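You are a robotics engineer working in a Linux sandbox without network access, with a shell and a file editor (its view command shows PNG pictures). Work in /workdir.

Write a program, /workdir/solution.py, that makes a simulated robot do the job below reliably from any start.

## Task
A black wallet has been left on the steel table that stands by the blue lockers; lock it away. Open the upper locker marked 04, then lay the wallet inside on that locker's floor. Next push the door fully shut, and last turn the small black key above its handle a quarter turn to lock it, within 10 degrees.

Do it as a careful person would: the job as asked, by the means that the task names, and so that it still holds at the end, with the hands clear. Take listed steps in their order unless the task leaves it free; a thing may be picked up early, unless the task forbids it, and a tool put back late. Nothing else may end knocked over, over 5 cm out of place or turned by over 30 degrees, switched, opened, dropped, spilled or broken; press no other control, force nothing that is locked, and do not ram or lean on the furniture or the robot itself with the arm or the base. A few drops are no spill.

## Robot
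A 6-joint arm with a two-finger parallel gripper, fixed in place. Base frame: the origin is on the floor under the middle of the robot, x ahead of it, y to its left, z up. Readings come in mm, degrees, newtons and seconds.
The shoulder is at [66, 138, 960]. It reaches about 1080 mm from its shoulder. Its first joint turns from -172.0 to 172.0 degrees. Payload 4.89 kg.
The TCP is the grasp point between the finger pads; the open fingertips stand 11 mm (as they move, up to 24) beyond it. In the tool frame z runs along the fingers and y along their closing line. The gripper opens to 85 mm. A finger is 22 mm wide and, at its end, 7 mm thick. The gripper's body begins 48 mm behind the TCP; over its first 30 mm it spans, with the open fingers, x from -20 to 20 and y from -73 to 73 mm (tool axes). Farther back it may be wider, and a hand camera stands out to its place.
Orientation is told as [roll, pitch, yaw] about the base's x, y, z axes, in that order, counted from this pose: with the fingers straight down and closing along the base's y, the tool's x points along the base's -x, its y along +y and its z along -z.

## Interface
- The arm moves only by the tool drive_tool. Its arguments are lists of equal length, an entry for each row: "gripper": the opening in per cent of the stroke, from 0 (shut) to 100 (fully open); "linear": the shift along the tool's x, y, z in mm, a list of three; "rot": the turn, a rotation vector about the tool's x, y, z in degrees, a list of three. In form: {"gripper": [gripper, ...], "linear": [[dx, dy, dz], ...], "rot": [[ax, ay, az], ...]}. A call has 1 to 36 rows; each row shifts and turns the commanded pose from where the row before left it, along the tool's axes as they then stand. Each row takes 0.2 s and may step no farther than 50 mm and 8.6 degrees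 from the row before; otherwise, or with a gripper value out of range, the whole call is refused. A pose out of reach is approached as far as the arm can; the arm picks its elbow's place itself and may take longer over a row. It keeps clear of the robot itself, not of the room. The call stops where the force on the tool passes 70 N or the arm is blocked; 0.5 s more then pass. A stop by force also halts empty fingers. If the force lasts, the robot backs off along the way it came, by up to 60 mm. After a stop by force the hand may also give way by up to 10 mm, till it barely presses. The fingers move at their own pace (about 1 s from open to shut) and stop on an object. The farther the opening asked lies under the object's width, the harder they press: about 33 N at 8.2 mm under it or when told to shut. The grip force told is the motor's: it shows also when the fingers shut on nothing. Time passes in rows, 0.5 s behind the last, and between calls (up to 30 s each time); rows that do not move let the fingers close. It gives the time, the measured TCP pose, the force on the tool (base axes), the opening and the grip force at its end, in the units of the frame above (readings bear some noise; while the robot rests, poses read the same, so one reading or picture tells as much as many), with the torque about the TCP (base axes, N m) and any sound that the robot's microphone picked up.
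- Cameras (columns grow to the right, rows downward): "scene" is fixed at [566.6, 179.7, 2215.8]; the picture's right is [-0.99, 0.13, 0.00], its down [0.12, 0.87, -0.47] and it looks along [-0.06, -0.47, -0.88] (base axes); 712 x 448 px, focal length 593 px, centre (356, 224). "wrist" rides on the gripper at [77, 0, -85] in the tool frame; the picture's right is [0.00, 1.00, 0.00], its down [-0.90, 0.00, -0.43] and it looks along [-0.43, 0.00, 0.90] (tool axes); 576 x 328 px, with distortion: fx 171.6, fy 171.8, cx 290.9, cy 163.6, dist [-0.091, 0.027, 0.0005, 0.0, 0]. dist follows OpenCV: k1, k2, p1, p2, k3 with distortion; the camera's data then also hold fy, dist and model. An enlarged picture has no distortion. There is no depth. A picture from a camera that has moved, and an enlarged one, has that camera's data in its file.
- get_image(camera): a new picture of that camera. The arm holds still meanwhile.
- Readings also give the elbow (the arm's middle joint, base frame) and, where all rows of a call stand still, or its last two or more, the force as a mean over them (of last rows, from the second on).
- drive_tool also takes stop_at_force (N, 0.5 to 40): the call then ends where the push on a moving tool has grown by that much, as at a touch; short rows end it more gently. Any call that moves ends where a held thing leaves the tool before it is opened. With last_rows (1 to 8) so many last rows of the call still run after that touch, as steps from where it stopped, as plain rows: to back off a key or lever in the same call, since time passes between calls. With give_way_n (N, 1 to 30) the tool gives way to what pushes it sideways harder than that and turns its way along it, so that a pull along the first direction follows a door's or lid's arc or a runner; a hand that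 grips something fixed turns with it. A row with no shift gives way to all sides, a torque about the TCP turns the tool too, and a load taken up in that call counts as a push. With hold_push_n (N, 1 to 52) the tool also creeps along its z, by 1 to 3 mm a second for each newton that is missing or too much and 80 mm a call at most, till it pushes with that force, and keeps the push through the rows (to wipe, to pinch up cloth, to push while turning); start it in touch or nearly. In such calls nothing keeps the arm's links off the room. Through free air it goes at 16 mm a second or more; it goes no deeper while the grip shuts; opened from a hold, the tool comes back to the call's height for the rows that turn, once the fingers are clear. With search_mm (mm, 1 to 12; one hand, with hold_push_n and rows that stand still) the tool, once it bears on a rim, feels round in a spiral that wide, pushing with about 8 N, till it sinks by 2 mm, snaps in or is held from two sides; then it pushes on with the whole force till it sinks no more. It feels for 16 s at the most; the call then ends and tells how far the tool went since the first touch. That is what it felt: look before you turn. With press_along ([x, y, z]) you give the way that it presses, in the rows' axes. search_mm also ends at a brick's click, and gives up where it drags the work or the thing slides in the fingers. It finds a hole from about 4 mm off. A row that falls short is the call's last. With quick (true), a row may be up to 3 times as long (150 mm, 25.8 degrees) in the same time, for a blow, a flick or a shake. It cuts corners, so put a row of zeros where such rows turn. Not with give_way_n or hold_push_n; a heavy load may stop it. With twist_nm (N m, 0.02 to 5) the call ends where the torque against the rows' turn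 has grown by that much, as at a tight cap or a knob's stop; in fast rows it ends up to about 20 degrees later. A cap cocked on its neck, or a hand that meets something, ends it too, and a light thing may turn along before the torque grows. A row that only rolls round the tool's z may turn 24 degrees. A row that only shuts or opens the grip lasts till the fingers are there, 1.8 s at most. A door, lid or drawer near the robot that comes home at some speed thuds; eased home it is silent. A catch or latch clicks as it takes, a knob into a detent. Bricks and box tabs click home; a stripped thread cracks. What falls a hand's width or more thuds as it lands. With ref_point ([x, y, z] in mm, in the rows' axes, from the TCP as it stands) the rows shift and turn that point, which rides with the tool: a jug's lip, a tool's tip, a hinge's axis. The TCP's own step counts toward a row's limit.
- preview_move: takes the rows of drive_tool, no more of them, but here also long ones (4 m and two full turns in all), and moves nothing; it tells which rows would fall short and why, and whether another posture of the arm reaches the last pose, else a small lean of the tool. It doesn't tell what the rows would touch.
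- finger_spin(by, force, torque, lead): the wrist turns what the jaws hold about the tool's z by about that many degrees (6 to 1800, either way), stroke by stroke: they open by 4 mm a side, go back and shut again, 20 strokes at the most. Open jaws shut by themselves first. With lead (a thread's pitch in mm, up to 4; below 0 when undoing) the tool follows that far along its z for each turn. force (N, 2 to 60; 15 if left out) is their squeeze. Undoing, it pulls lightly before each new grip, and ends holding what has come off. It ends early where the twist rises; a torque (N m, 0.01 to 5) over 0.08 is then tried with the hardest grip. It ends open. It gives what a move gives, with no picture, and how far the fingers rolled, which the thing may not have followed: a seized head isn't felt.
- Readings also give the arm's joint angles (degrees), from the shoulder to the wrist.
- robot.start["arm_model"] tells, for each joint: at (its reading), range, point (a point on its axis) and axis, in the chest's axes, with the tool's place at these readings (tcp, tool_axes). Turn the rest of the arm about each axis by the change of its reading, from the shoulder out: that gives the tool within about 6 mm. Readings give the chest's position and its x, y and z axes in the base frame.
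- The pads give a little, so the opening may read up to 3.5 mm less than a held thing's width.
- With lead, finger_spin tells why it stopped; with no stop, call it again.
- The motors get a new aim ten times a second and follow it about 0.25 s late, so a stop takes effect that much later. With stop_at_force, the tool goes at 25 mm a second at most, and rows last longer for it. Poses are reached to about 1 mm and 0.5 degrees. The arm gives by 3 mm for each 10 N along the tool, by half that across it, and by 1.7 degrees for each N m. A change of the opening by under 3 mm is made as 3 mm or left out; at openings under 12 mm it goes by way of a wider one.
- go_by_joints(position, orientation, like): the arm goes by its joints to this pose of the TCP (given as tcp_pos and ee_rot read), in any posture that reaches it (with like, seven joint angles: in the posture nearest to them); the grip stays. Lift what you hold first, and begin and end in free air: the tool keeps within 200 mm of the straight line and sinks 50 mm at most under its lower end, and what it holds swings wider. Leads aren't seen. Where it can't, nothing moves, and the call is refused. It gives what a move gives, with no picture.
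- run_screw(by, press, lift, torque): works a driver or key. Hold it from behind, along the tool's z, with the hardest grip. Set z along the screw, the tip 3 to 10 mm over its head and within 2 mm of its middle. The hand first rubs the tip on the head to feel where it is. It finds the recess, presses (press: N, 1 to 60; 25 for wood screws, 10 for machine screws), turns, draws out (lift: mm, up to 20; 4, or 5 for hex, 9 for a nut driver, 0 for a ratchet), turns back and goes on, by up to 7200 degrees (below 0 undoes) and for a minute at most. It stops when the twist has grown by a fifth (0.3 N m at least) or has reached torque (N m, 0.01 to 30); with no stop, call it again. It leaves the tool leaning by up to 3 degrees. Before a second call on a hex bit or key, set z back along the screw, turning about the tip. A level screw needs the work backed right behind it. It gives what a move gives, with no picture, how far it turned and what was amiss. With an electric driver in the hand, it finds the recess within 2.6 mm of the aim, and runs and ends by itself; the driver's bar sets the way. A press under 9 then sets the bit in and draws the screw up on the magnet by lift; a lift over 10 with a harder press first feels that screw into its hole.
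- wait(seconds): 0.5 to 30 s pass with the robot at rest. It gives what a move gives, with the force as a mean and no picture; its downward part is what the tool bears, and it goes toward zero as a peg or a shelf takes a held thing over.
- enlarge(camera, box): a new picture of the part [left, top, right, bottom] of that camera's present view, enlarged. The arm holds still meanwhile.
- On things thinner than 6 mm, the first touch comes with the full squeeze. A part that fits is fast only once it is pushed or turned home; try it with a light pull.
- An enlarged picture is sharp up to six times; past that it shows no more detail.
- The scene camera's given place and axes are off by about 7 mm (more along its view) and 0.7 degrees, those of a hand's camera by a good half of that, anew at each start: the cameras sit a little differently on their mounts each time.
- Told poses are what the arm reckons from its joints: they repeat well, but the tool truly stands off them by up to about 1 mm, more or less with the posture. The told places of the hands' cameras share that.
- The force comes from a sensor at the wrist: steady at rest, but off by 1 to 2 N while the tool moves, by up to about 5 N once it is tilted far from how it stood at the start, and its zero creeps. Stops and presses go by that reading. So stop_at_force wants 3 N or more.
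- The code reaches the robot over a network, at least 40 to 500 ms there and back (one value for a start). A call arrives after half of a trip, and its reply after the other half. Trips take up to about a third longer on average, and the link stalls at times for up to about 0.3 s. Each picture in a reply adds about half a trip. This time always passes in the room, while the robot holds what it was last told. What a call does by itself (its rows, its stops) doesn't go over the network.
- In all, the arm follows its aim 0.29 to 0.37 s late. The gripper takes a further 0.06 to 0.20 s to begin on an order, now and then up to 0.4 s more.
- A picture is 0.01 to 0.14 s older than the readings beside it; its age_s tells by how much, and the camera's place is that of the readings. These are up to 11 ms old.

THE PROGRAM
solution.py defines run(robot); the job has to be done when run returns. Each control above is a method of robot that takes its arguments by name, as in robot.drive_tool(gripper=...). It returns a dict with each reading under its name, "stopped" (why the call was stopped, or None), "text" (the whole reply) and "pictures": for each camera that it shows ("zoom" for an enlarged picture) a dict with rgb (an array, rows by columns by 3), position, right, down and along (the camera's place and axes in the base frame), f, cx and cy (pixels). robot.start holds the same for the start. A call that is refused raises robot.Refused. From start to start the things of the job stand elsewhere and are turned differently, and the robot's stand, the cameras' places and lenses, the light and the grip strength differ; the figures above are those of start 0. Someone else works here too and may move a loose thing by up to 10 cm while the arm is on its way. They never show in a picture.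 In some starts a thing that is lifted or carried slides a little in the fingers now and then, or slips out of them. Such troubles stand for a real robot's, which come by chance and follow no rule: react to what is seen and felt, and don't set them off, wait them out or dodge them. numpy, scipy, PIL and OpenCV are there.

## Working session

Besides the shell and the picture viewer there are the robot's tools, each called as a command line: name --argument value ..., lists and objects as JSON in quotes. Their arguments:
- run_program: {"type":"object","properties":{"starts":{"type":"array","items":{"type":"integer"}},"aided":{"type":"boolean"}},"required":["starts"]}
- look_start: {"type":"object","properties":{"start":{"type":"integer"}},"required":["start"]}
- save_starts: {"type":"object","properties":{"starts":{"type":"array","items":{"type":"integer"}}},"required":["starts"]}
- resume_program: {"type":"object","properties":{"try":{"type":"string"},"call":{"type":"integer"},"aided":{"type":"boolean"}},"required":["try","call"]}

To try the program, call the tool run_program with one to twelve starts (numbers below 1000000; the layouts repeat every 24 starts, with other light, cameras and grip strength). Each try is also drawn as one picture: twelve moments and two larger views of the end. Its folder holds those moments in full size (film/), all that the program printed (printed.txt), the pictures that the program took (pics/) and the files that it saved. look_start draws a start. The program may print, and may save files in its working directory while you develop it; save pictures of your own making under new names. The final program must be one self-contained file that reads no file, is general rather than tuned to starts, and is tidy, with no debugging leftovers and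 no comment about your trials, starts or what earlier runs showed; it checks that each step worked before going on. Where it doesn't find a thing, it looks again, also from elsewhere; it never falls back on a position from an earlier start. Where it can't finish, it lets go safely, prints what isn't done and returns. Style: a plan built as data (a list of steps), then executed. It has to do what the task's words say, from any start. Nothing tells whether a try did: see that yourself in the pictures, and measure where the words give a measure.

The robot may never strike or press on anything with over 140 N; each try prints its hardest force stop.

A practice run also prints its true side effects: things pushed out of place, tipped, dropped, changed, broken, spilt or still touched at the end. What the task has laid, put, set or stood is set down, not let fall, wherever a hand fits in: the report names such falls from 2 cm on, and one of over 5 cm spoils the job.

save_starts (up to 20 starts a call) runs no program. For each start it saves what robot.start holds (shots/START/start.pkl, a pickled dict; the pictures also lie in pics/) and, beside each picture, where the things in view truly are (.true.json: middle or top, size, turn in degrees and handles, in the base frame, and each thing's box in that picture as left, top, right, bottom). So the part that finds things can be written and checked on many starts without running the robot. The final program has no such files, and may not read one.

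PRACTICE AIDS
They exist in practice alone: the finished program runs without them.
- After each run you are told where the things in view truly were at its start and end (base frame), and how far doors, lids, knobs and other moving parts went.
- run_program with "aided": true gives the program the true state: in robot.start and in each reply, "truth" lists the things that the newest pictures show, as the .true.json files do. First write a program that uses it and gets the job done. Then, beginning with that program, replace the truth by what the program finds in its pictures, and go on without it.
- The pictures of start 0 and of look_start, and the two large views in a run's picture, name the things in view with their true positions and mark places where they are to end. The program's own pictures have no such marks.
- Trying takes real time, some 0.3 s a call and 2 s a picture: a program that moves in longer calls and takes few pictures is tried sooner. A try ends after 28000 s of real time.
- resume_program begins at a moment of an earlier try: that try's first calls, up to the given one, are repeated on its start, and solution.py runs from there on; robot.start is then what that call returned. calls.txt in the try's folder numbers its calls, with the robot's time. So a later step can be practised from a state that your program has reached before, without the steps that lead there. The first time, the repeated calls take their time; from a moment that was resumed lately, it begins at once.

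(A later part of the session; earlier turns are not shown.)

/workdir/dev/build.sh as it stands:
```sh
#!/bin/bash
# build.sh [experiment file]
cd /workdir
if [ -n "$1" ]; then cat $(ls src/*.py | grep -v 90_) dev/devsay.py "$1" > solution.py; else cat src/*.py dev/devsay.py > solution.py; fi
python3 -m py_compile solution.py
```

```bash
cd /workdir; cat src/20_plan.py src/30_arm.py dev/devsay.py
```

```text
# ---------------------------------------------------------------- planning

class Kinematics:
    """The arm in closed form, with the wrist bent so that the hand hangs low."""

    JOINTS = [0, 1, 3, 4, 5, 6]

    def __init__(self, start):
        model = start["arm_model"]
        point = np.array(model["point"])[self.JOINTS]
        axis = unit(np.array(model["axis"])[self.JOINTS])
        flat = point - np.outer(point @ axis[1], axis[1])
        self.base = point[0] + start["chest position"]
        self.upper = np.linalg.norm(flat[2] - flat[1])
        self.fore = np.linalg.norm(flat[3] - flat[2])
        self.offset = (point[4] - point[0]) @ axis[1]
        self.link = abs((point[5] - point[4]) @ axis[4])
        self.hand = (model["tcp"] - point[4]) @ axis[5]
        self.low, self.high = np.array(model["range"])[self.JOINTS].T
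        self.low[2] = 10                    # stay off the stretched elbow

    def forward(self, joints):
        j = np.radians(np.atleast_2d(joints)).T[:, :, None]
        out = np.hstack([np.cos(j[0]), np.sin(j[0]), 0 * j[0]])
        side = np.cross(UP, out)

        def leaning(angle):
            return out * np.sin(angle) + UP * np.cos(angle)

        elbow = self.base + self.upper * leaning(j[1])
        fore = elbow + self.fore * leaning(j[1] + j[2])
        link = leaning(j[1] + j[2] - j[3] + np.pi / 2)
        wrist = fore + self.offset * side + self.link * link
        z = side * np.cos(j[4]) + np.cross(side, link) * np.sin(j[4])
        x = -link * np.cos(j[5]) - np.cross(z, link) * np.sin(j[5])
        return dict(out=out, side=side, elbow=elbow, fore=fore, link=link, wrist=wrist,
                    tcp=wrist + self.hand * z, axes=np.stack([x, np.cross(z, x), z], -1))

    def inverse(self, tcp, axes):
        """Joint angles for tool poses; NaN where out of reach."""
        x, z = axes[..., 0], axes[..., 2]
        wrist = tcp - self.hand * z - self.base
        with np.errstate(invalid="ignore", divide="ignore"):
            j0 = (np.arctan2(wrist[..., 1], wrist[..., 0])
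                  - np.arcsin(self.offset / np.hypot(wrist[..., 0], wrist[..., 1])))
            out = vec(np.cos(j0), np.sin(j0), 0)
            side = np.cross(UP, out)
            link = unit(np.cross(side, z))
            fore = wrist - self.link * link
            ahead, up = dot(fore, out), fore[..., 2]
            j2 = np.arccos((ahead ** 2 + up ** 2 - self.upper ** 2 - self.fore ** 2)
                           / (2 * self.upper * self.fore))
            j1 = np.arctan2(ahead, up) - np.arctan2(self.fore * np.sin(j2),
                                                    self.upper + self.fore * np.cos(j2))
            j3 = j1 + j2 + np.pi / 2 - np.arctan2(dot(link, out), link[..., 2])
            j4 = -np.arccos(dot(z, side))
            j5 = np.arctan2(-dot(x, np.cross(z, link)), -dot(x, link))
        joints = np.degrees(vec(j0, j1, j2, j3, j4, j5))
        joints[..., 3] = (joints[..., 3] - self.low[3] + 10) % 360 + self.low[3] - 10
        return joints


def beads(a, b, radius, count):
    return [(a + (b - a) * t, radius) for t in np.linspace(0, 1, count)]


def packed(balls):
    return np.stack([c for c, _ in balls], 1), np.array([r for _, r in balls])


def least_gap(balls, others):
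    (a, a_radii), (b, b_radii) = packed(balls), packed(others)
    squares = dot(a, a)[:, :, None] + dot(b, b)[:, None] - 2 * a @ b.transpose(0, 2, 1)
    return (np.sqrt(np.abs(squares)) - a_radii[:, None] - b_radii).min((1, 2))


def hand_balls(opening, fingers=True, wallet=False):
    """The hand, and what it holds, as balls in the tool frame."""
    balls = [((84, 0, -99), 26), ((55, 0, -110), 18), ((-45, 0, -125), 20), ((0, 0, -65), 25)]
    for s in (-1, 1):
        balls.append(((0, s * (34 + opening / 5), -60), 22))
        if fingers:
            balls += [((0, s * (opening / 2 + 16), -30), 17),
                      ((0, s * (opening / 2 + 4), -5), 13),
                      ((0, s * (opening / 2 + 2), 12), 12)]
    if wallet:
        balls += [((63 * np.cos(a), 0, 48 + 63 * np.sin(a)), 10)
                  for a in np.radians(np.arange(0, 360, 20))]
    return balls


class Planner:
    """Finds hand angles and paths that keep the arm off the room and itself."""

    def __init__(self, kinematics):
        self.kin = kinematics
        self.frame = None
        self.door = 0.0
        self.random = np.random.default_rng(0)

    def clearance(self, joints, hand, door=None, wallet=None):
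        """The least room left, in mm; a degree short of a joint's end counts 3."""
        shape = np.shape(joints)[:-1]
        joints = np.reshape(joints, (-1, 6))
        door = np.broadcast_to(self.door if door is None else door, shape).reshape(-1, 1)
        result = np.full(len(joints), -500.0)
        valid = ~np.isnan(joints).any(1)
        if valid.any():
            result[valid] = self._clearance(joints[valid], hand, door[valid], wallet)
        return result.reshape(shape)

    def _clearance(self, joints, hand, door, wallet):
        kin, f = self.kin, self.kin.forward(joints)
        side, z = f["side"], f["axes"][..., 2]
        base, corner = kin.base + 0 * side, f["wrist"] - kin.link * f["link"]
        upper = beads(base + 138 * side, f["elbow"] + 138 * side, 55, 7)
        inner = (upper + beads(f["elbow"] - 5 * side, f["elbow"] + 150 * side, 62, 3)
                 + beads(f["elbow"], f["fore"], 44, 7))
        outer = (beads(corner - 20 * f["link"], f["wrist"], 45, 3)
                 + beads(f["wrist"] - 20 * z, f["tcp"] - 95 * z, 43, 5)
                 + [(f["tcp"] + f["axes"] @ np.array(c, float), r) for c, r in hand])
        body = upper[:2] + beads(base - 150 * UP, base + 20 * UP, 64, 3)
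        points, radii = packed(inner + beads(f["fore"] - 15 * side, corner, 45, 3) + outer)
        local = self.frame.local(points)
        on_door = spin(local, door)
        room = ([box_distance(local, box) for box in ROOM_BOXES]
                + [rod_distance(local, *rod) for rod in ROOM_RODS]
                + [box_distance(on_door, box) for box in DOOR_BOXES])
        if wallet is not None:
            room.append(box_distance(spin(local - wallet.centre, -wallet.yaw), np.outer(WALLET / 2, [-1, 1])))
        stand = ([box_distance(points, box) for box in STAND_BOXES]
                 + [rod_distance(points, *rod) for rod in STAND_RODS])
        limits = [
            (np.minimum.reduce(room) - radii).min(1),
            2 * ((np.minimum.reduce(stand) - radii).min(1) - 12),   # the robot's own keep-outs
            2 * (least_gap(outer, body) - 32),
            least_gap(outer, inner[:-2]) - 10,
            3 * np.minimum(joints - kin.low, kin.high - joints).min(1),
            6 * (75 - np.abs(np.abs(joints[:, 4]) - 87)),           # off the straight wrist
            2 * (dot(f["wrist"] - base, f["out"]) - 45)]
        self.dev = room, radii, limits  # DEV
        return np.minimum.reduce(limits)

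    def choose(self, motion, hand, enough=30.0, least=4.0, **ranges):
        """Settings of a motion that leave room and lie near the liked ones.

        Each range is (low, liked, high).  motion(**settings) gives TCP places,
        tool axes and the door's angle along the motion."""
        low, liked, high = np.array(list(ranges.values()), float).T
        span = np.maximum(high - low, 1e-9)
        tries = np.vstack([liked, self.random.uniform(low, high, (600, len(low)))])
        for width in (0.15, 0.08, 0.05, 0.03, 0.0):
            tcp, axes, door = motion(**dict(zip(ranges, tries.T[:, :, None])))
            joints = self.kin.inverse(tcp, axes)
            jump = np.nan_to_num(np.abs(np.diff(joints, axis=1)), nan=99).max((1, 2), initial=0)
            room = np.minimum(self.clearance(joints, hand, door).min(1), 3 * (45 - jump))
            odd = np.nan_to_num(np.abs(joints[..., 3] - joints[..., 1] - joints[..., 2] + 100).max(1))
            score = (np.minimum(room, enough) - np.maximum(odd - 60, 0) / 8
                     - 12 * np.linalg.norm((tries - liked) / span, axis=1))
            order = np.argsort(-score)[:10]
            best, best_room = tries[order[0]], room[order[0]]
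            near = np.repeat(tries[order], 15, 0)
            near += width * (self.random.normal(size=near.shape) * span + liked - near)
            tries = np.vstack([tries[order], np.clip(near, low, high)])
        settings = dict(zip(ranges, best))
        tcp, axes, door = motion(**dict(zip(ranges, best[:, None])))
        axes = np.broadcast_to(axes, tcp.shape + (3,))
        dev_choice(self, settings, best_room, tcp, axes, door, hand)  # DEV
        if best_room < least:
            raise Failed("the arm has no room for that")
        return tcp, axes, settings

    def crossing(self, start, hand):
        """Two postures in open space, either side of the straight wrist."""
        liked = np.array([self.frame.yaw - 50, -15, 95, 20, 22, 0])
        tries = liked + self.random.uniform(-1, 1, (1500, 6)) * [45, 30, 35, 40, 0, 20]
        pairs = np.stack([tries, tries * [1, 1, 1, 1, -1, 1]], 1)
        room = np.minimum(self.clearance(pairs, hand).min(1), 60)
        return pairs[np.argmax(room - 0.05 * np.abs(tries - (liked + start) / 2).sum(1))]

    def route(self, start, goal, hand, wallet=None, level=False):
        """Joint waypoints from start to goal, or None; with level, the hand stays level."""
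        ends = np.array([start, goal])
        end_room = np.maximum(self.clearance(ends, hand, wallet=wallet), -20)

        def spare(steps, margin):
            away = np.abs(steps[..., None, :] - ends).max(-1)
            need = np.minimum(margin, (end_room - 3 + away * margin / 50).min(-1))
            return self.clearance(steps, hand, wallet=wallet) - need

        for margin, turns in ((45.0, 120), (30.0, 200), (18.0, 300), (7.0, 1200)):
            def free_part(a, b):
                blocked = spare(np.linspace(a, b, int(np.abs(b - a).max() / 2.5) + 2), margin) < 0
                return (blocked.argmax() - 1) / (len(blocked) - 1) if blocked.any() else 1.0

            path = self._grow(ends, free_part, level, turns)
            if path is not None:
                path = self._shorten(path, free_part)
                return path if margin >= 30 else self._widen(path, spare, level)
        return None

    def _grow(self, ends, free_part, level, turns):
        """Two random trees, grown from both ends until they meet."""
        trees = [[[ends[0]]], [[ends[1]]]]

        def extend(tree, target):
            path = tree[np.abs(np.array([p[-1] for p in tree]) - target).sum(1).argmin()]
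            part = free_part(path[-1], target)
            if part > 0.1:
                share = 1 if part == 1 else 0.7 * part
                tree.append(path + [path[-1] + share * (target - path[-1])])
            return part

        if extend(trees[0], ends[1]) == 1:
            return trees[0][-1]
        for turn in range(turns):
            mine, other = trees[turn % 2], trees[1 - turn % 2]
            around = mine[self.random.integers(len(mine))][-1]
            target = around + self.random.normal(size=6) * self.random.uniform(6, 30)
            if level:
                target[3], target[5] = target[1] + target[2] - 90, ends[0][5]
            if extend(mine, target) > 0.1 and extend(other, mine[-1][-1]) == 1:
                return trees[0][-1] + trees[1][-1][-2::-1]
        return None

    def _shorten(self, path, free_part):
        for _ in range(90):
            if len(path) < 3:
                break
            i, k = sorted(self.random.choice(len(path) - 1, 2, replace=False))
            a, b = (path[n] + (path[n + 1] - path[n]) * self.random.random() for n in (i, k))
            if free_part(path[i], path[k + 1]) == 1:
                path = path[:i + 1] + path[k + 1:]
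            elif free_part(a, b) == 1:
                path = path[:i + 1] + [a, b] + path[k + 1:]
        return path

    def _widen(self, path, spare, level):
        """The path, bent away from the tight places."""
        path = np.vstack([np.linspace(a, b, int(np.abs(b - a).max() / 12) + 1, endpoint=False)
                          for a, b in zip(path, path[1:])] + path[-1:])
        share = np.linspace(0, 0.85, 5)[:, None, None, None]
        for _ in range(12):
            for i in range(1, len(path) - 1):
                nudge = self.random.normal(size=(14, 6)) * np.linspace(0, 2.5, 14)[:, None]
                if level:
                    nudge[:, 3], nudge[:, 5] = nudge[:, 1] + nudge[:, 2], 0
                tries = path[i] + nudge
                legs = path[[i - 1, i + 1], None] - tries
                lack = np.maximum(-spare(tries + share * legs, 30.0), 0)
                path[i] = tries[np.argmin((lack ** 3).mean((0, 1)) + (legs ** 2).sum((0, 2)))]
        return list(path)

    def poses(self, path):
        """TCP places and tool axes in short steps along joint waypoints."""
        joints = []
        for a, b in zip(path, path[1:]):
            trace = self.kin.forward(np.linspace(a, b, 9))["tcp"]
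            length = np.linalg.norm(np.diff(trace, axis=0), axis=1).sum()
            joints += list(np.linspace(a, b, int(max(np.abs(b - a).max() / 5, length / 36)) + 2)[1:])
        poses = self.kin.forward(np.array(joints))
        return poses["tcp"], poses["axes"]


# ---------------------------------------------------------------- the robot

class Arm:
    """The robot's controls, by absolute poses."""

    def __init__(self, robot):
        self.robot, self.reading = robot, robot.start
        self.asked = min(self.opening, STROKE)

    @property
    def tcp(self):
        return np.array(self.reading["tcp_pos"], float)

    @property
    def axes(self):
        turn = Rotation.from_euler("xyz", self.reading["ee_rot"], degrees=True)
        return turn.as_matrix() @ TOOL_DOWN

    @property
    def joints(self):
        return np.array(self.reading["joint angles"], float)[Kinematics.JOINTS]

    @property
    def opening(self):
        return self.reading["opening"]

    @property
    def force(self):
        return np.array(self.reading["contact_force"], float)

    def tip(self, toward):
        """The point with which the shut fingertips touch, moving toward."""
        return self.tcp - tip_at(np.zeros(3), self.axes, toward)

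    def _rows(self, rows, **options):
        """Run rows of (shift, turn); tells whether they were stopped."""
        for first in range(0, len(rows), 36):
            shifts, turns = zip(*rows[first:first + 36])
            self.reading = self.robot.drive_tool(
                gripper=[100 * self.asked / STROKE] * len(shifts),
                linear=np.round(shifts, 3).tolist(), rot=np.round(turns, 4).tolist(), **options)
            dev_say(self, options)  # DEV
            if self.reading["stopped"]:
                return True
        return False

    def follow(self, places, axes, pace=40.0, rest=0, **options):
        """Go through poses, pace mm a row at most; tells whether it was stopped."""
        here, held, rows = self.tcp, self.axes, []
        for place, wanted in zip(places, axes):
            turn = Rotation.from_matrix(held.T @ wanted).as_rotvec(degrees=True)
            count = int(max(np.linalg.norm(place - here) / pace, np.linalg.norm(turn) / 8)) + 1
            step = Rotation.from_rotvec(turn / count, degrees=True).as_matrix()
            for _ in range(count):
                rows.append((held.T @ (place - here) / count, turn / count))
                held = held @ step
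            here = place
        return self._rows(rows + [(np.zeros(3), np.zeros(3))] * rest, **options)

    def move(self, place, axes=None, pace=30.0, within=6.0, **options):
        """Go straight to a pose through free air, and check the arrival."""
        axes = self.axes if axes is None else axes
        for _ in range(3):
            if self.follow([place], [axes], pace, **options):
                raise Failed("the hand met something: " + self.reading["stopped"])
            if np.linalg.norm(self.tcp - place) < within and angle_between(self.axes, axes) < within:
                return
        raise Failed("the arm falls short of its aim")

    def shift(self, step, pace=30.0, **options):
        return self.follow([self.tcp + step], [self.axes], pace, **options)

    def touch(self, step, force=5.0, pace=3.0):
        """Go gently until something is felt; tells whether it was."""
        return self.shift(step, pace, stop_at_force=force)

    def press(self, way, force, step=(0.0, 0.0, 0.0), rest=0):
        """Keep pushing that way with a force, while the hand shifts by step."""
        self.shift(np.asarray(step), 10, rest=rest, hold_push_n=force,
                   press_along=(self.axes.T @ way).tolist())

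    def grip(self, opening):
        self.asked = opening
        self._rows([(np.zeros(3), np.zeros(3))])

    def settle(self):
        """The force at rest."""
        self.reading = self.robot.wait(seconds=0.5)
        return self.force

    def swap_posture(self, place, axes, joints):
        turn = Rotation.from_matrix(axes @ TOOL_DOWN).as_euler("xyz", degrees=True)
        self.reading = self.robot.go_by_joints(
            position=place.tolist(), orientation=turn.tolist(),
            like=np.insert(joints, 2, 0).tolist())
        dev_say(self, "joints")  # DEV

    def view(self, mount):
        """A new picture of the wrist camera."""
        self.settle()
        picture = dev_picture(self, self.robot.get_image(camera="wrist"))  # DEV
        return View(picture).remounted(mount).masked(self.tcp, self.axes, self.opening)


DEV = {}
def dev_say(a, tag=''):
    l=a.reading; F=DEV.get('frame')
    p=np.array(l['tcp_pos']); f=np.array(l['contact_force']); R=a.axes
    if F is not None: p=F.local(p); f=spin(f,-F.yaw); R=spin(R.T,-F.yaw).T
    e=Rotation.from_matrix(R@TOOL_LEVEL.T).as_euler('ZYX',degrees=True)
    extra=[x for x in l['text'].split('\n') if x.split(':')[0] not in ('t','tcp_pos','ee_rot','contact_force','wrist_torque','opening','grip_force','joint angles','elbow','chest position','chest axes') and not x.startswith('joints allow')]
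    print('  %.1f p%s e%s F%s T%s o%.1f/%.0f q%s %s %s'%(l['t'],np.round(p,1).tolist(),np.round(e,1).tolist(),np.round(f,1).tolist(),np.round(a.axes.T@l['wrist_torque'],2).tolist(),l['opening'],l['grip_force'],np.round(a.joints).astype(int).tolist(),tag or '',' | '.join(extra)[:260]))
def dev_truth(reading):
    return {x['name']:x for x in reading['truth']}
def dev_frame(start):
    T=dev_truth(start); a=T['top right locker key']['axis']; p=T['top right locker door']['pivot']
    return Frame(p[0],p[1],np.degrees(np.arctan2(-a[1],-a[0])))
import warnings; warnings.simplefilter('ignore')
def dev_choice(pl,settings,room,tcp,axes,door,hand):
    q=pl.kin.inverse(tcp,axes); why='unreachable'
    if not np.isnan(q).any():
        pl.clearance(q,hand,door); gaps,radii,lim=pl.dev
        names='leftlk rwall lowlk h02 table ped wall back cab nozzle pipe bottle button door handle cam'.split()
        G=np.array(gaps)-radii; k,i,b=np.unravel_index(G.argmin(),G.shape)
        why=[f'{names[k]} ball{b-28} at{i}','stand','body','self','joint','j5s','reach'][np.array(lim).min(1).argmin()]
    print('   choose',' '.join('%s=%.0f'%kv for kv in settings.items()),'room %.0f'%room,why,'q',np.round(q[0]).tolist() if why!='unreachable' else '')
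import pickle,time
def dev_start(job):
    DEV.update(job=job,n=0,T=None,true=None)
    try: job.robot.start['truth']
    except KeyError: return
    DEV['T']=dev_truth(job.robot.start)
    if 'top right locker key' in DEV['T'] and 'top right locker door' in DEV['T']:
        F=dev_frame(job.robot.start); DEV['true']=DEV['frame']=Frame(F.origin[0],F.origin[1],45*round(F.yaw/45))
def dev_note(*a): print('   note',*a)
def dev_found(job,tag,F,extra):
    T=DEV.get('true'); at=np.array([0,-226.,0])
    if T is None: DEV['frame']=F
    print('   FRAME',tag,np.round(np.r_[F.origin[:2],F.yaw],2).tolist(),'err',None if T is None else np.round(np.r_[(T.local(F.point(at))-at)[:2],F.yaw-T.yaw],2).tolist(),extra)
def dev_picture(arm,r):
    T=DEV['T']=dev_truth(r) if 'truth' in r else None
    DEV['n']=DEV.get('n',0)+1; job=DEV['job']; F=job.frame
    if not DEV.get('dry'):
        pickle.dump(dict(pic=r['pictures']['wrist'],tcp=arm.tcp,axes=arm.axes,opening=arm.opening,truth=T,mount=job.mount,door=job.plan.door,frame=None if F is None else (F.origin[0],F.origin[1],F.yaw)),open('view%02d.pkl'%DEV['n'],'wb'))
    return r['pictures']['wrist']
def dev_true(name):
    T=DEV.get('T') or {}
    if name not in T: return None
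    v=T[name]; F=DEV['job'].frame
    return v['now'] if 'now' in v else (np.round(F.local(np.array(v['centre'],float)),1).tolist(),round((v['yaw']-F.yaw)%180),v['tilt'])
def dev_wallet(view,frame,rough,fine):
    print('   WALLET view%d'%DEV['n'],'%.2f'%rough.match,np.round(fine.centre,1).tolist(),fine.yaw,'%.2f'%fine.match,'true',dev_true('wallet'))
def dev_door(angles,cover,expected,n):
    print('   DOOR view%d'%DEV.get('n',0),'expected %.0f'%expected,'best',angles[np.argmax(cover)],'with prior',angles[np.argmax(cover-0.0015*n*np.abs(angles-expected))],'true',dev_true('top right locker door') if 'job' in DEV else '')
def dev_check(job):
    if DEV.get('dry'): return
    dev_picture(job.arm,job.robot.get_image(camera='wrist')); T=DEV['T'] or {}
    w=T.get('wallet')
    print('   CHECK view%d'%DEV['n'],'o%.1f'%job.arm.opening,'held',w and np.round(job.arm.axes.T@(w['centre']-job.arm.tcp),1).tolist(),dev_true('wallet'),'key',dev_true('top right locker key'))
def dev_route(job,path,hand):
    P,R=job.plan.poses(path); q=np.vstack([np.linspace(a,b,12) for a,b in zip(path,path[1:])])
    c=job.plan.clearance(np.vstack([q[:1]]*6+[q]+[q[-1:]]*6),hand,wallet=None if job.wallet_is_in=='hand' else job.wallet)
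    print('   route',len(path),len(P),'room %.0f'%c[6:-6].min(),'ends %.0f %.0f'%(c[0],c[-1]))
import builtins
def print(*a,**k):
    if DEV.get('dry') or 'job' not in DEV: return builtins.print(*a,**k)
    with open('log.txt','a') as f: builtins.print(*a,file=f)
    if a and str(a[0]).startswith(('FAILED','Not done','Done','Trouble')): builtins.print(*a)
```

```bash
cd /workdir; cat src/25_sight.py; bash dev/build.sh; ls runs
```

```text
# ---------------------------------------------------------------- sight

class View:
    """A picture and its camera."""

    def __init__(self, picture):
        self.rgb = np.asarray(picture["rgb"], np.float32)
        self.position = np.array(picture["position"], float)
        self.axes = np.stack([picture[name] for name in ("right", "down", "along")], 1)
        self.focal = np.array([picture["f"], picture.get("fy", picture["f"])])
        self.centre = np.array([picture["cx"], picture["cy"]])
        self.dist = picture.get("dist", np.zeros(5))
        self.clear = np.ones(self.rgb.shape[:2], np.float32)

    def masked(self, tcp, axes, opening):
        """Marks the part of the picture that the hand fills."""
        gap, tip = opening / 2, TIP_REACH - 16 * (opening / STROKE) ** 2
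        half = np.array([(0.7 * gap - 2, -47), (0.7 * gap - 2, tip - 18), (gap - 3, tip + 2),
                         (gap + 10, tip + 2), (gap + 15, tip - 12), (gap + 15, tip - 39),
                         (gap + 33, tip - 41), (gap / 4 + 72, -68)])
        y, z = np.vstack([half, half[::-1] * [-1, 1]]).T
        cv2.fillPoly(self.clear, [np.int32(self.pixels(tcp + vec(12, y, z) @ axes.T))], 0)
        return self

    def remounted(self, error):
        """The same picture, its camera shifted and turned by an error of the mount."""
        view = copy.copy(self)
        view.position = self.position + self.axes @ error[:3]
        view.axes = self.axes @ Rotation.from_rotvec(error[3:], degrees=True).as_matrix()
        return view

    def pixels(self, points):
        seen = (points - self.position) @ self.axes
        x, y = (np.clip(seen[..., i] / np.maximum(seen[..., 2], 1e-3), -4, 4) for i in (0, 1))
        k1, k2, p1, p2, k3 = self.dist
        r2 = x * x + y * y
        scale = 1 + r2 * (k1 + r2 * (k2 + r2 * k3))
        bent = vec(x * scale + 2 * p1 * x * y + p2 * (r2 + 2 * x * x),
                   y * scale + 2 * p2 * x * y + p1 * (r2 + 2 * y * y))
        return self.centre + self.focal * bent

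    def read(self, image, pixels):
        """An image's values at pixels, and whether the room shows there."""
        at = [pixels[..., 1], pixels[..., 0]]
        return (ndimage.map_coordinates(image, at, order=1, mode="nearest"),
                ndimage.map_coordinates(self.clear, at, order=1) > 0.99)

    def blue_rays(self, columns):
        """A fan of rays, and for each from -1 to 1 whether it meets door blue."""
        half = 1.15 * self.centre / self.focal
        step = 2 * half[0] / columns
        x, y = np.meshgrid(*(np.arange(-h, h, step) for h in half))
        rays = vec(x, y, 1).reshape(-1, 3) @ self.axes.T
        red, green, blue = cv2.GaussianBlur(self.rgb, (0, 0), 1).transpose(2, 0, 1)
        share = (blue - np.maximum(red, green)) / (blue + 15)
        pixels = self.pixels(self.position + rays)
        values, clear = self.read(share, pixels)
        inside = ((0 <= pixels) & (pixels < share.shape[::-1])).all(1)
        return rays[inside], np.clip((values - 0.17) / 0.06, -1.0 * clear, 1)[inside]


def meets_door(origin, rays, door, depth=0.0):
    """Which rays, in the locker frame, meet the door's rectangle at that depth."""
    (right, left), (bottom, top) = door
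    with np.errstate(divide="ignore", invalid="ignore"):
        far = (depth - origin[0]) / rays[:, 0]
        y, z = origin[1] + far * rays[:, 1], origin[2] + far * rays[:, 2]
    return (far > 0) & (right < y) & (y < left) & (bottom < z) & (z < top)


def find_lockers(views):
    """The frame in which the four doors best cover the blue, and how well (up to 1)."""
    fans = [(view.position, *view.blue_rays(110)) for view in views]
    bins = np.arange(-2500, 2500, 5.0)
    across = np.arange(-400, 401, 5.0)
    pattern = 1.0 * np.any([(y[0] < across) & (across < y[1]) for y, _ in DOORS], 0)

    def best_along(yaw, depth):
        votes = np.zeros(len(bins))
        for position, rays, blue in fans:
            origin, turned = spin(position, -yaw), spin(rays, -yaw)
            if origin[0] < depth:
                far = (depth - origin[0]) / np.maximum(turned[:, 0], 1e-6)
                y, z = origin[1] + far * turned[:, 1], origin[2] + far * turned[:, 2]
                on = np.any([(low < z) & (z < high) for _, (low, high) in DOORS[::2]], 0)
                on &= np.abs(y) < bins[-1]
                votes += np.bincount(np.int32((y[on] - bins[0]) / 5 + 0.5), blue[on], len(bins))
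        cover = np.correlate(votes, pattern, "same")
        return cover.max(), yaw, depth, bins[cover.argmax()]

    found = sorted(best_along(yaw, depth) for yaw in range(-180, 180, 6)
                   for depth in range(250, 1400, 25))[-4:]
    for turn, shift in ((2.0, 12.0), (0.7, 4.0)):
        found = sorted(best_along(yaw + turn * i, depth + shift * k) for _, yaw, depth, _ in found
                       for i in range(-3, 4) for k in range(-3, 4))[-2:]
    cover, yaw, depth, side = found[-1]
    all_blue = sum(np.maximum(blue, 0).sum() for _, _, blue in fans)
    return Frame(*spin([depth, side, 0], yaw)[:2], yaw), cover / max(all_blue, 300)


def door_rims():
    """Points on the rims of the doors, and the way off the door at each."""
    points, ways = [], []
    for (right, left), (bottom, top) in DOORS:
        for y, way in ((right, -1), (left, 1)):
            points += [(0, y, z) for z in np.arange(bottom + 20, top - 10, 12)]
            ways += [(0, way, 0)] * (len(points) - len(ways))
        for z, way in ((bottom, -1), (top, 1)):
            points += [(0, y, z) for y in np.arange(right + 20, left - 10, 12)]
            ways += [(0, 0, way)] * (len(points) - len(ways))
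    return np.array(points, float), np.array(ways, float)


def rim_sightings(view, frame, reach):
    """Rim points, the pixels where the blue ends near them, and the rims' normals."""
    points, ways = door_rims()
    at, off, along = (view.pixels(frame.point(points + step))
                      for step in (0, ways, np.cross(ways, [1, 0, 0])))
    normal = (along - at)[:, ::-1] * [1, -1]
    normal /= np.linalg.norm(normal, axis=1, keepdims=True) + 1e-9
    sharpness = dot(off - at, normal)
    normal *= np.sign(sharpness)[:, None]
    steps = np.arange(-reach - 3, reach + 3.1, 0.5)
    tint = cv2.GaussianBlur(view.rgb[..., 2] - view.rgb[..., :2].mean(2), (0, 0), 0.8)
    profile, clear = view.read(tint, at[:, None] + steps[:, None] * normal[:, None])
    drop = np.maximum(profile[:, :-1] - profile[:, 1:], 0)
    peak = drop[:, 6:-6].argmax(1) + 6
    near = drop * (np.abs(np.arange(drop.shape[1]) - peak[:, None]) <= 5)
    offset = near ** 2 @ (steps[:-1] + 0.25) / ((near ** 2).sum(1) + 1e-9)
    good = clear.all(1) & (np.abs(sharpness) > 0.25) & (near.sum(1) > 15)
    return points[good], (at + offset[:, None] * normal)[good], normal[good]


def fit_lockers(views, frame, touches=()):
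    """The frame and the error of the camera's mount that fit wrist views of the doors
    and points felt on them; also how many rim points agree."""
    guess = np.r_[frame.origin[:2], frame.yaw, np.zeros(6)]
    for reach in (16, 8, 4, 3):
        sightings = [rim_sightings(view.remounted(guess[3:]), Frame(*guess[:3]), reach)
                     for view in views]

        def rim_misses(x):
            return np.concatenate([
                dot(view.remounted(x[3:]).pixels(Frame(*x[:3]).point(points)) - pixels, normals)
                for view, (points, pixels, normals) in zip(views, sightings)])

        def misses(x):
            rims = rim_misses(x)
            felt = [Frame(*x[:3]).local(point)[0] / 0.1 for point in touches]
            return np.r_[rims / np.sqrt(1 + (8 * rims / reach) ** 2), felt, x[3:] / MOUNT_PLAY]

        guess = optimize.least_squares(misses, guess, x_scale=np.r_[3, 3, 0.5, MOUNT_PLAY]).x
    return Frame(*guess[:3]), guess[3:], int((np.abs(rim_misses(guess)) < 1).sum())


def door_angle(view, frame, expected):
    """How far door 04 stands open: of the angles that fit, the nearest to the expected."""
    rays, blue = view.blue_rays(220)
    origin, rays = frame.local(view.position), spin(rays, -frame.yaw)
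    others = np.any([meets_door(origin, rays, door) for door in DOORS[1:]], 0)
    angles, cover = np.arange(0, 108.0), []
    for opened in angles:
        faces = [meets_door(spin(origin, opened), spin(rays, opened), DOORS[0], depth)
                 for depth in (0, DOOR_THICKNESS)]
        cover.append(blue[others | faces[0] | faces[1]].sum())
    dev_door(angles, cover, expected, len(blue))  # DEV
    return angles[np.argmax(cover - 0.0015 * len(blue) * np.abs(angles - expected))]


Sighting = namedtuple("Sighting", "centre yaw match")


def match_wallet(view, frame, floor, region, scale, yaws):
    """The best fit of the wallet's dark outline with its centre in a region of a floor."""
    xs, ys = (np.arange(low - 85, high + 85, scale) for low, high in region)
    height = floor + WALLET[2] / 2
    light = np.log(cv2.GaussianBlur(view.rgb.mean(2), (0, 0), 0.7) + 8)
    flat, clear = view.read(light, view.pixels(frame.point(vec(xs[:, None], ys, height))))
    slope = np.gradient(cv2.GaussianBlur(flat, (0, 0), 1.5), scale)
    clear = np.float32(ndimage.binary_erosion(clear, iterations=2))
    slope = [np.float32(part * clear / (np.hypot(*slope) + 0.025)) for part in slope]
    eye = frame.local(view.position)
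    smear = (np.mean(region, 1) - eye[:2]) / (eye[2] - height) * WALLET[2] / 3
    rim, best = int(85 / scale), Sighting(None, 0.0, -1.0)
    for yaw in yaws:
        kernels = np.zeros((3, 2 * rim + 1, 2 * rim + 1), np.float32)
        for side in range(4):
            out, along = spin([[1, 0, 0], [0, 1, 0]], yaw + 90 * side)[:, :2]
            depth, half = WALLET[side % 2] / 2 + abs(smear @ out), WALLET[1 - side % 2] / 2 - 8
            line = depth * out + np.arange(-half, half, 0.5)[:, None] * along
            i, k = np.int32(np.round(line / scale) + rim).T
            for kernel, weight in zip(kernels, (*out, 1)):
                np.add.at(kernel, (i, k), weight)
        along_x, along_y, shown = (cv2.filter2D(image, -1, kernel)[rim:-rim, rim:-rim]
                                   for image, kernel in zip((*slope, clear), kernels))
        match = (along_x + along_y) / np.maximum(shown, 0.6 * kernels[2].sum())
        i, k = np.unravel_index(match.argmax(), match.shape)
        if match[i, k] > best.match:
            best = Sighting(vec(xs[rim + i], ys[rim + k], height), yaw, match[i, k])
    return best


def find_wallet(view, frame, floor, region, yaws=range(0, 180, 3)):
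    """Where the wallet lies in a region of a floor, or None."""
    rough = match_wallet(view, frame, floor, region, 2.5, yaws[::2])
    near = [(middle - 16, middle + 16) for middle in rough.centre[:2]]
    fine = match_wallet(view, frame, floor, near, 1.0, yaws)
    dev_wallet(view, frame, rough, fine)  # DEV
    return fine if fine.match > 0.52 else None


003_start0
004_start0
005_start0
006_start4
007_start4
008_start4
009_start4
010_start4
011_start0
011_start1
011_start2
011_start20
011_start6
011_start7
012_start3
```

run_program --starts '[0,2,7]' --aided true

```text
start 0: the program ran to its end; ended at 274 s after 120 calls; force stops 0; side effects: none; picture: runs/013_start0/film.png
truly, at the start (base frame, mm): top right locker door middle [726.0, -317.0, 1357.0], turned to 0.0 degrees (shut 0.0, open 105.0); wallet middle [344.0, -808.0, 889.0], turned -7.0 degrees; top right locker key middle [655.0, -383.0, 1437.0], turned to 0.0 degrees (shut 90.0, open 0.0)
truly, at the end (base frame, mm): top right locker door middle [726.0, -317.0, 1357.0], turned to 0.0 degrees (shut 0.0, open 105.0); top right locker key middle [651.0, -387.0, 1442.0], turned to 90.0 degrees (shut 90.0, open 0.0); top left locker key middle [867.0, -171.0, 1437.0], turned to 0.0 degrees (shut 90.0, open 0.0); top left locker door middle [939.0, -105.0, 1357.0], turned to 0.0 degrees (shut 0.0, open 105.0)
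truly, parts that move: top right locker door turns from 0 (shut) to 105 (open) degrees: 0 at the start, 0 to 86.5 on the way, 0 at the end; top right locker key turns from 90 (shut) to 0 (open) degrees: 0 at the start, 0 to 90 on the way, 90 at the end; top left locker key turns from 90 (shut) to 0 (open) degrees: 0 at the start, 0 to 0 on the way, 0 at the end; top left locker door turns from 0 (shut) to 105 (open) degrees: 0 at the start, 0 to 0 on the way, 0 at the end; spotting table spray button slides from 0 (shut) to 4 (open) mm: -0 at the start, -0 to -0 on the way, -0 at the end; bottom right locker key turns from 90 (shut) to 0 (open) degrees: 0 at the start, 0 to 0 on the way, 0 at the end; bottom left locker key turns from 90 (shut) to 0 (open) degrees: 0 at the start, 0 to 0 on the way, 0 at the end
Done: the wallet is locked in locker 04.

start 2: the program ran to its end; ended at 249 s after 120 calls; force stops 0; side effects: none; picture: runs/013_start2/film.png
truly, at the start (base frame, mm): top right locker door middle [688.0, 339.0, 1357.0], turned to 0.0 degrees (shut 0.0, open 105.0); wallet middle [900.0, -111.0, 889.0], turned 87.0 degrees; top right locker key middle [684.0, 242.0, 1437.0], turned to 0.0 degrees (shut 90.0, open 0.0)
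truly, at the end (base frame, mm): top right locker door middle [688.0, 339.0, 1357.0], turned to 0.0 degrees (shut 0.0, open 105.0); top right locker key middle [684.0, 236.0, 1442.0], turned to 90.0 degrees (shut 90.0, open 0.0); top left locker key middle [684.0, 542.0, 1437.0], turned to 0.0 degrees (shut 90.0, open 0.0); top left locker door middle [688.0, 639.0, 1357.0], turned to 0.0 degrees (shut 0.0, open 105.0)
truly, parts that move: top right locker door turns from 0 (shut) to 105 (open) degrees: 0 at the start, 0 to 86.6 on the way, 0 at the end; top right locker key turns from 90 (shut) to 0 (open) degrees: 0 at the start, 0 to 90 on the way, 90 at the end; top left locker key turns from 90 (shut) to 0 (open) degrees: 0 at the start, 0 to 0 on the way, 0 at the end; top left locker door turns from 0 (shut) to 105 (open) degrees: 0 at the start, 0 to 0 on the way, 0 at the end; spotting table spray button slides from 0 (shut) to 4 (open) mm: -0 at the start, -0 to -0 on the way, -0 at the end; bottom right locker key turns from 90 (shut) to 0 (open) degrees: 0 at the start, 0 to 0 on the way, 0 at the end; bottom left locker key turns from 90 (shut) to 0 (open) degrees: 0 at the start, 0 to 0 on the way, 0 at the end
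Done: the wallet is locked in locker 04.

start 7: the program ran to its end; ended at 274 s after 127 calls; force stops 0; side effects: none; picture: runs/013_start7/film.png
truly, at the start (base frame, mm): top right locker door middle [688.0, -61.0, 1357.0], turned to 0.0 degrees (shut 0.0, open 105.0); wallet middle [838.0, -526.0, 889.0], turned -89.0 degrees; top right locker key middle [684.0, -158.0, 1437.0], turned to 0.0 degrees (shut 90.0, open 0.0); top left locker key middle [684.0, 142.0, 1437.0], turned to 0.0 degrees (shut 90.0, open 0.0); top left locker door middle [688.0, 239.0, 1357.0], turned to 0.0 degrees (shut 0.0, open 105.0)
truly, at the end (base frame, mm): top right locker door middle [688.0, -61.0, 1357.0], turned to 0.0 degrees (shut 0.0, open 105.0); top right locker key middle [684.0, -164.0, 1442.0], turned to 90.0 degrees (shut 90.0, open 0.0); top left locker key middle [684.0, 142.0, 1437.0], turned to 0.0 degrees (shut 90.0, open 0.0); top left locker door middle [688.0, 239.0, 1357.0], turned to 0.0 degrees (shut 0.0, open 105.0)
truly, parts that move: top right locker door turns from 0 (shut) to 105 (open) degrees: 0 at the start, 0 to 86.9 on the way, 0 at the end; top right locker key turns from 90 (shut) to 0 (open) degrees: 0 at the start, 0 to 90 on the way, 90 at the end; top left locker key turns from 90 (shut) to 0 (open) degrees: 0 at the start, 0 to 0 on the way, 0 at the end; top left locker door turns from 0 (shut) to 105 (open) degrees: 0 at the start, 0 to 0 on the way, 0 at the end; spotting table spray button slides from 0 (shut) to 4 (open) mm: -0 at the start, -0 to -0 on the way, -0 at the end; bottom right locker key turns from 90 (shut) to 0 (open) degrees: 0 at the start, 0 to 0 on the way, 0 at the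 end; bottom left locker key turns from 90 (shut) to 0 (open) degrees: 0 at the start, 0 to 0 on the way, 0 at the end
Done: the wallet is locked in locker 04.
```

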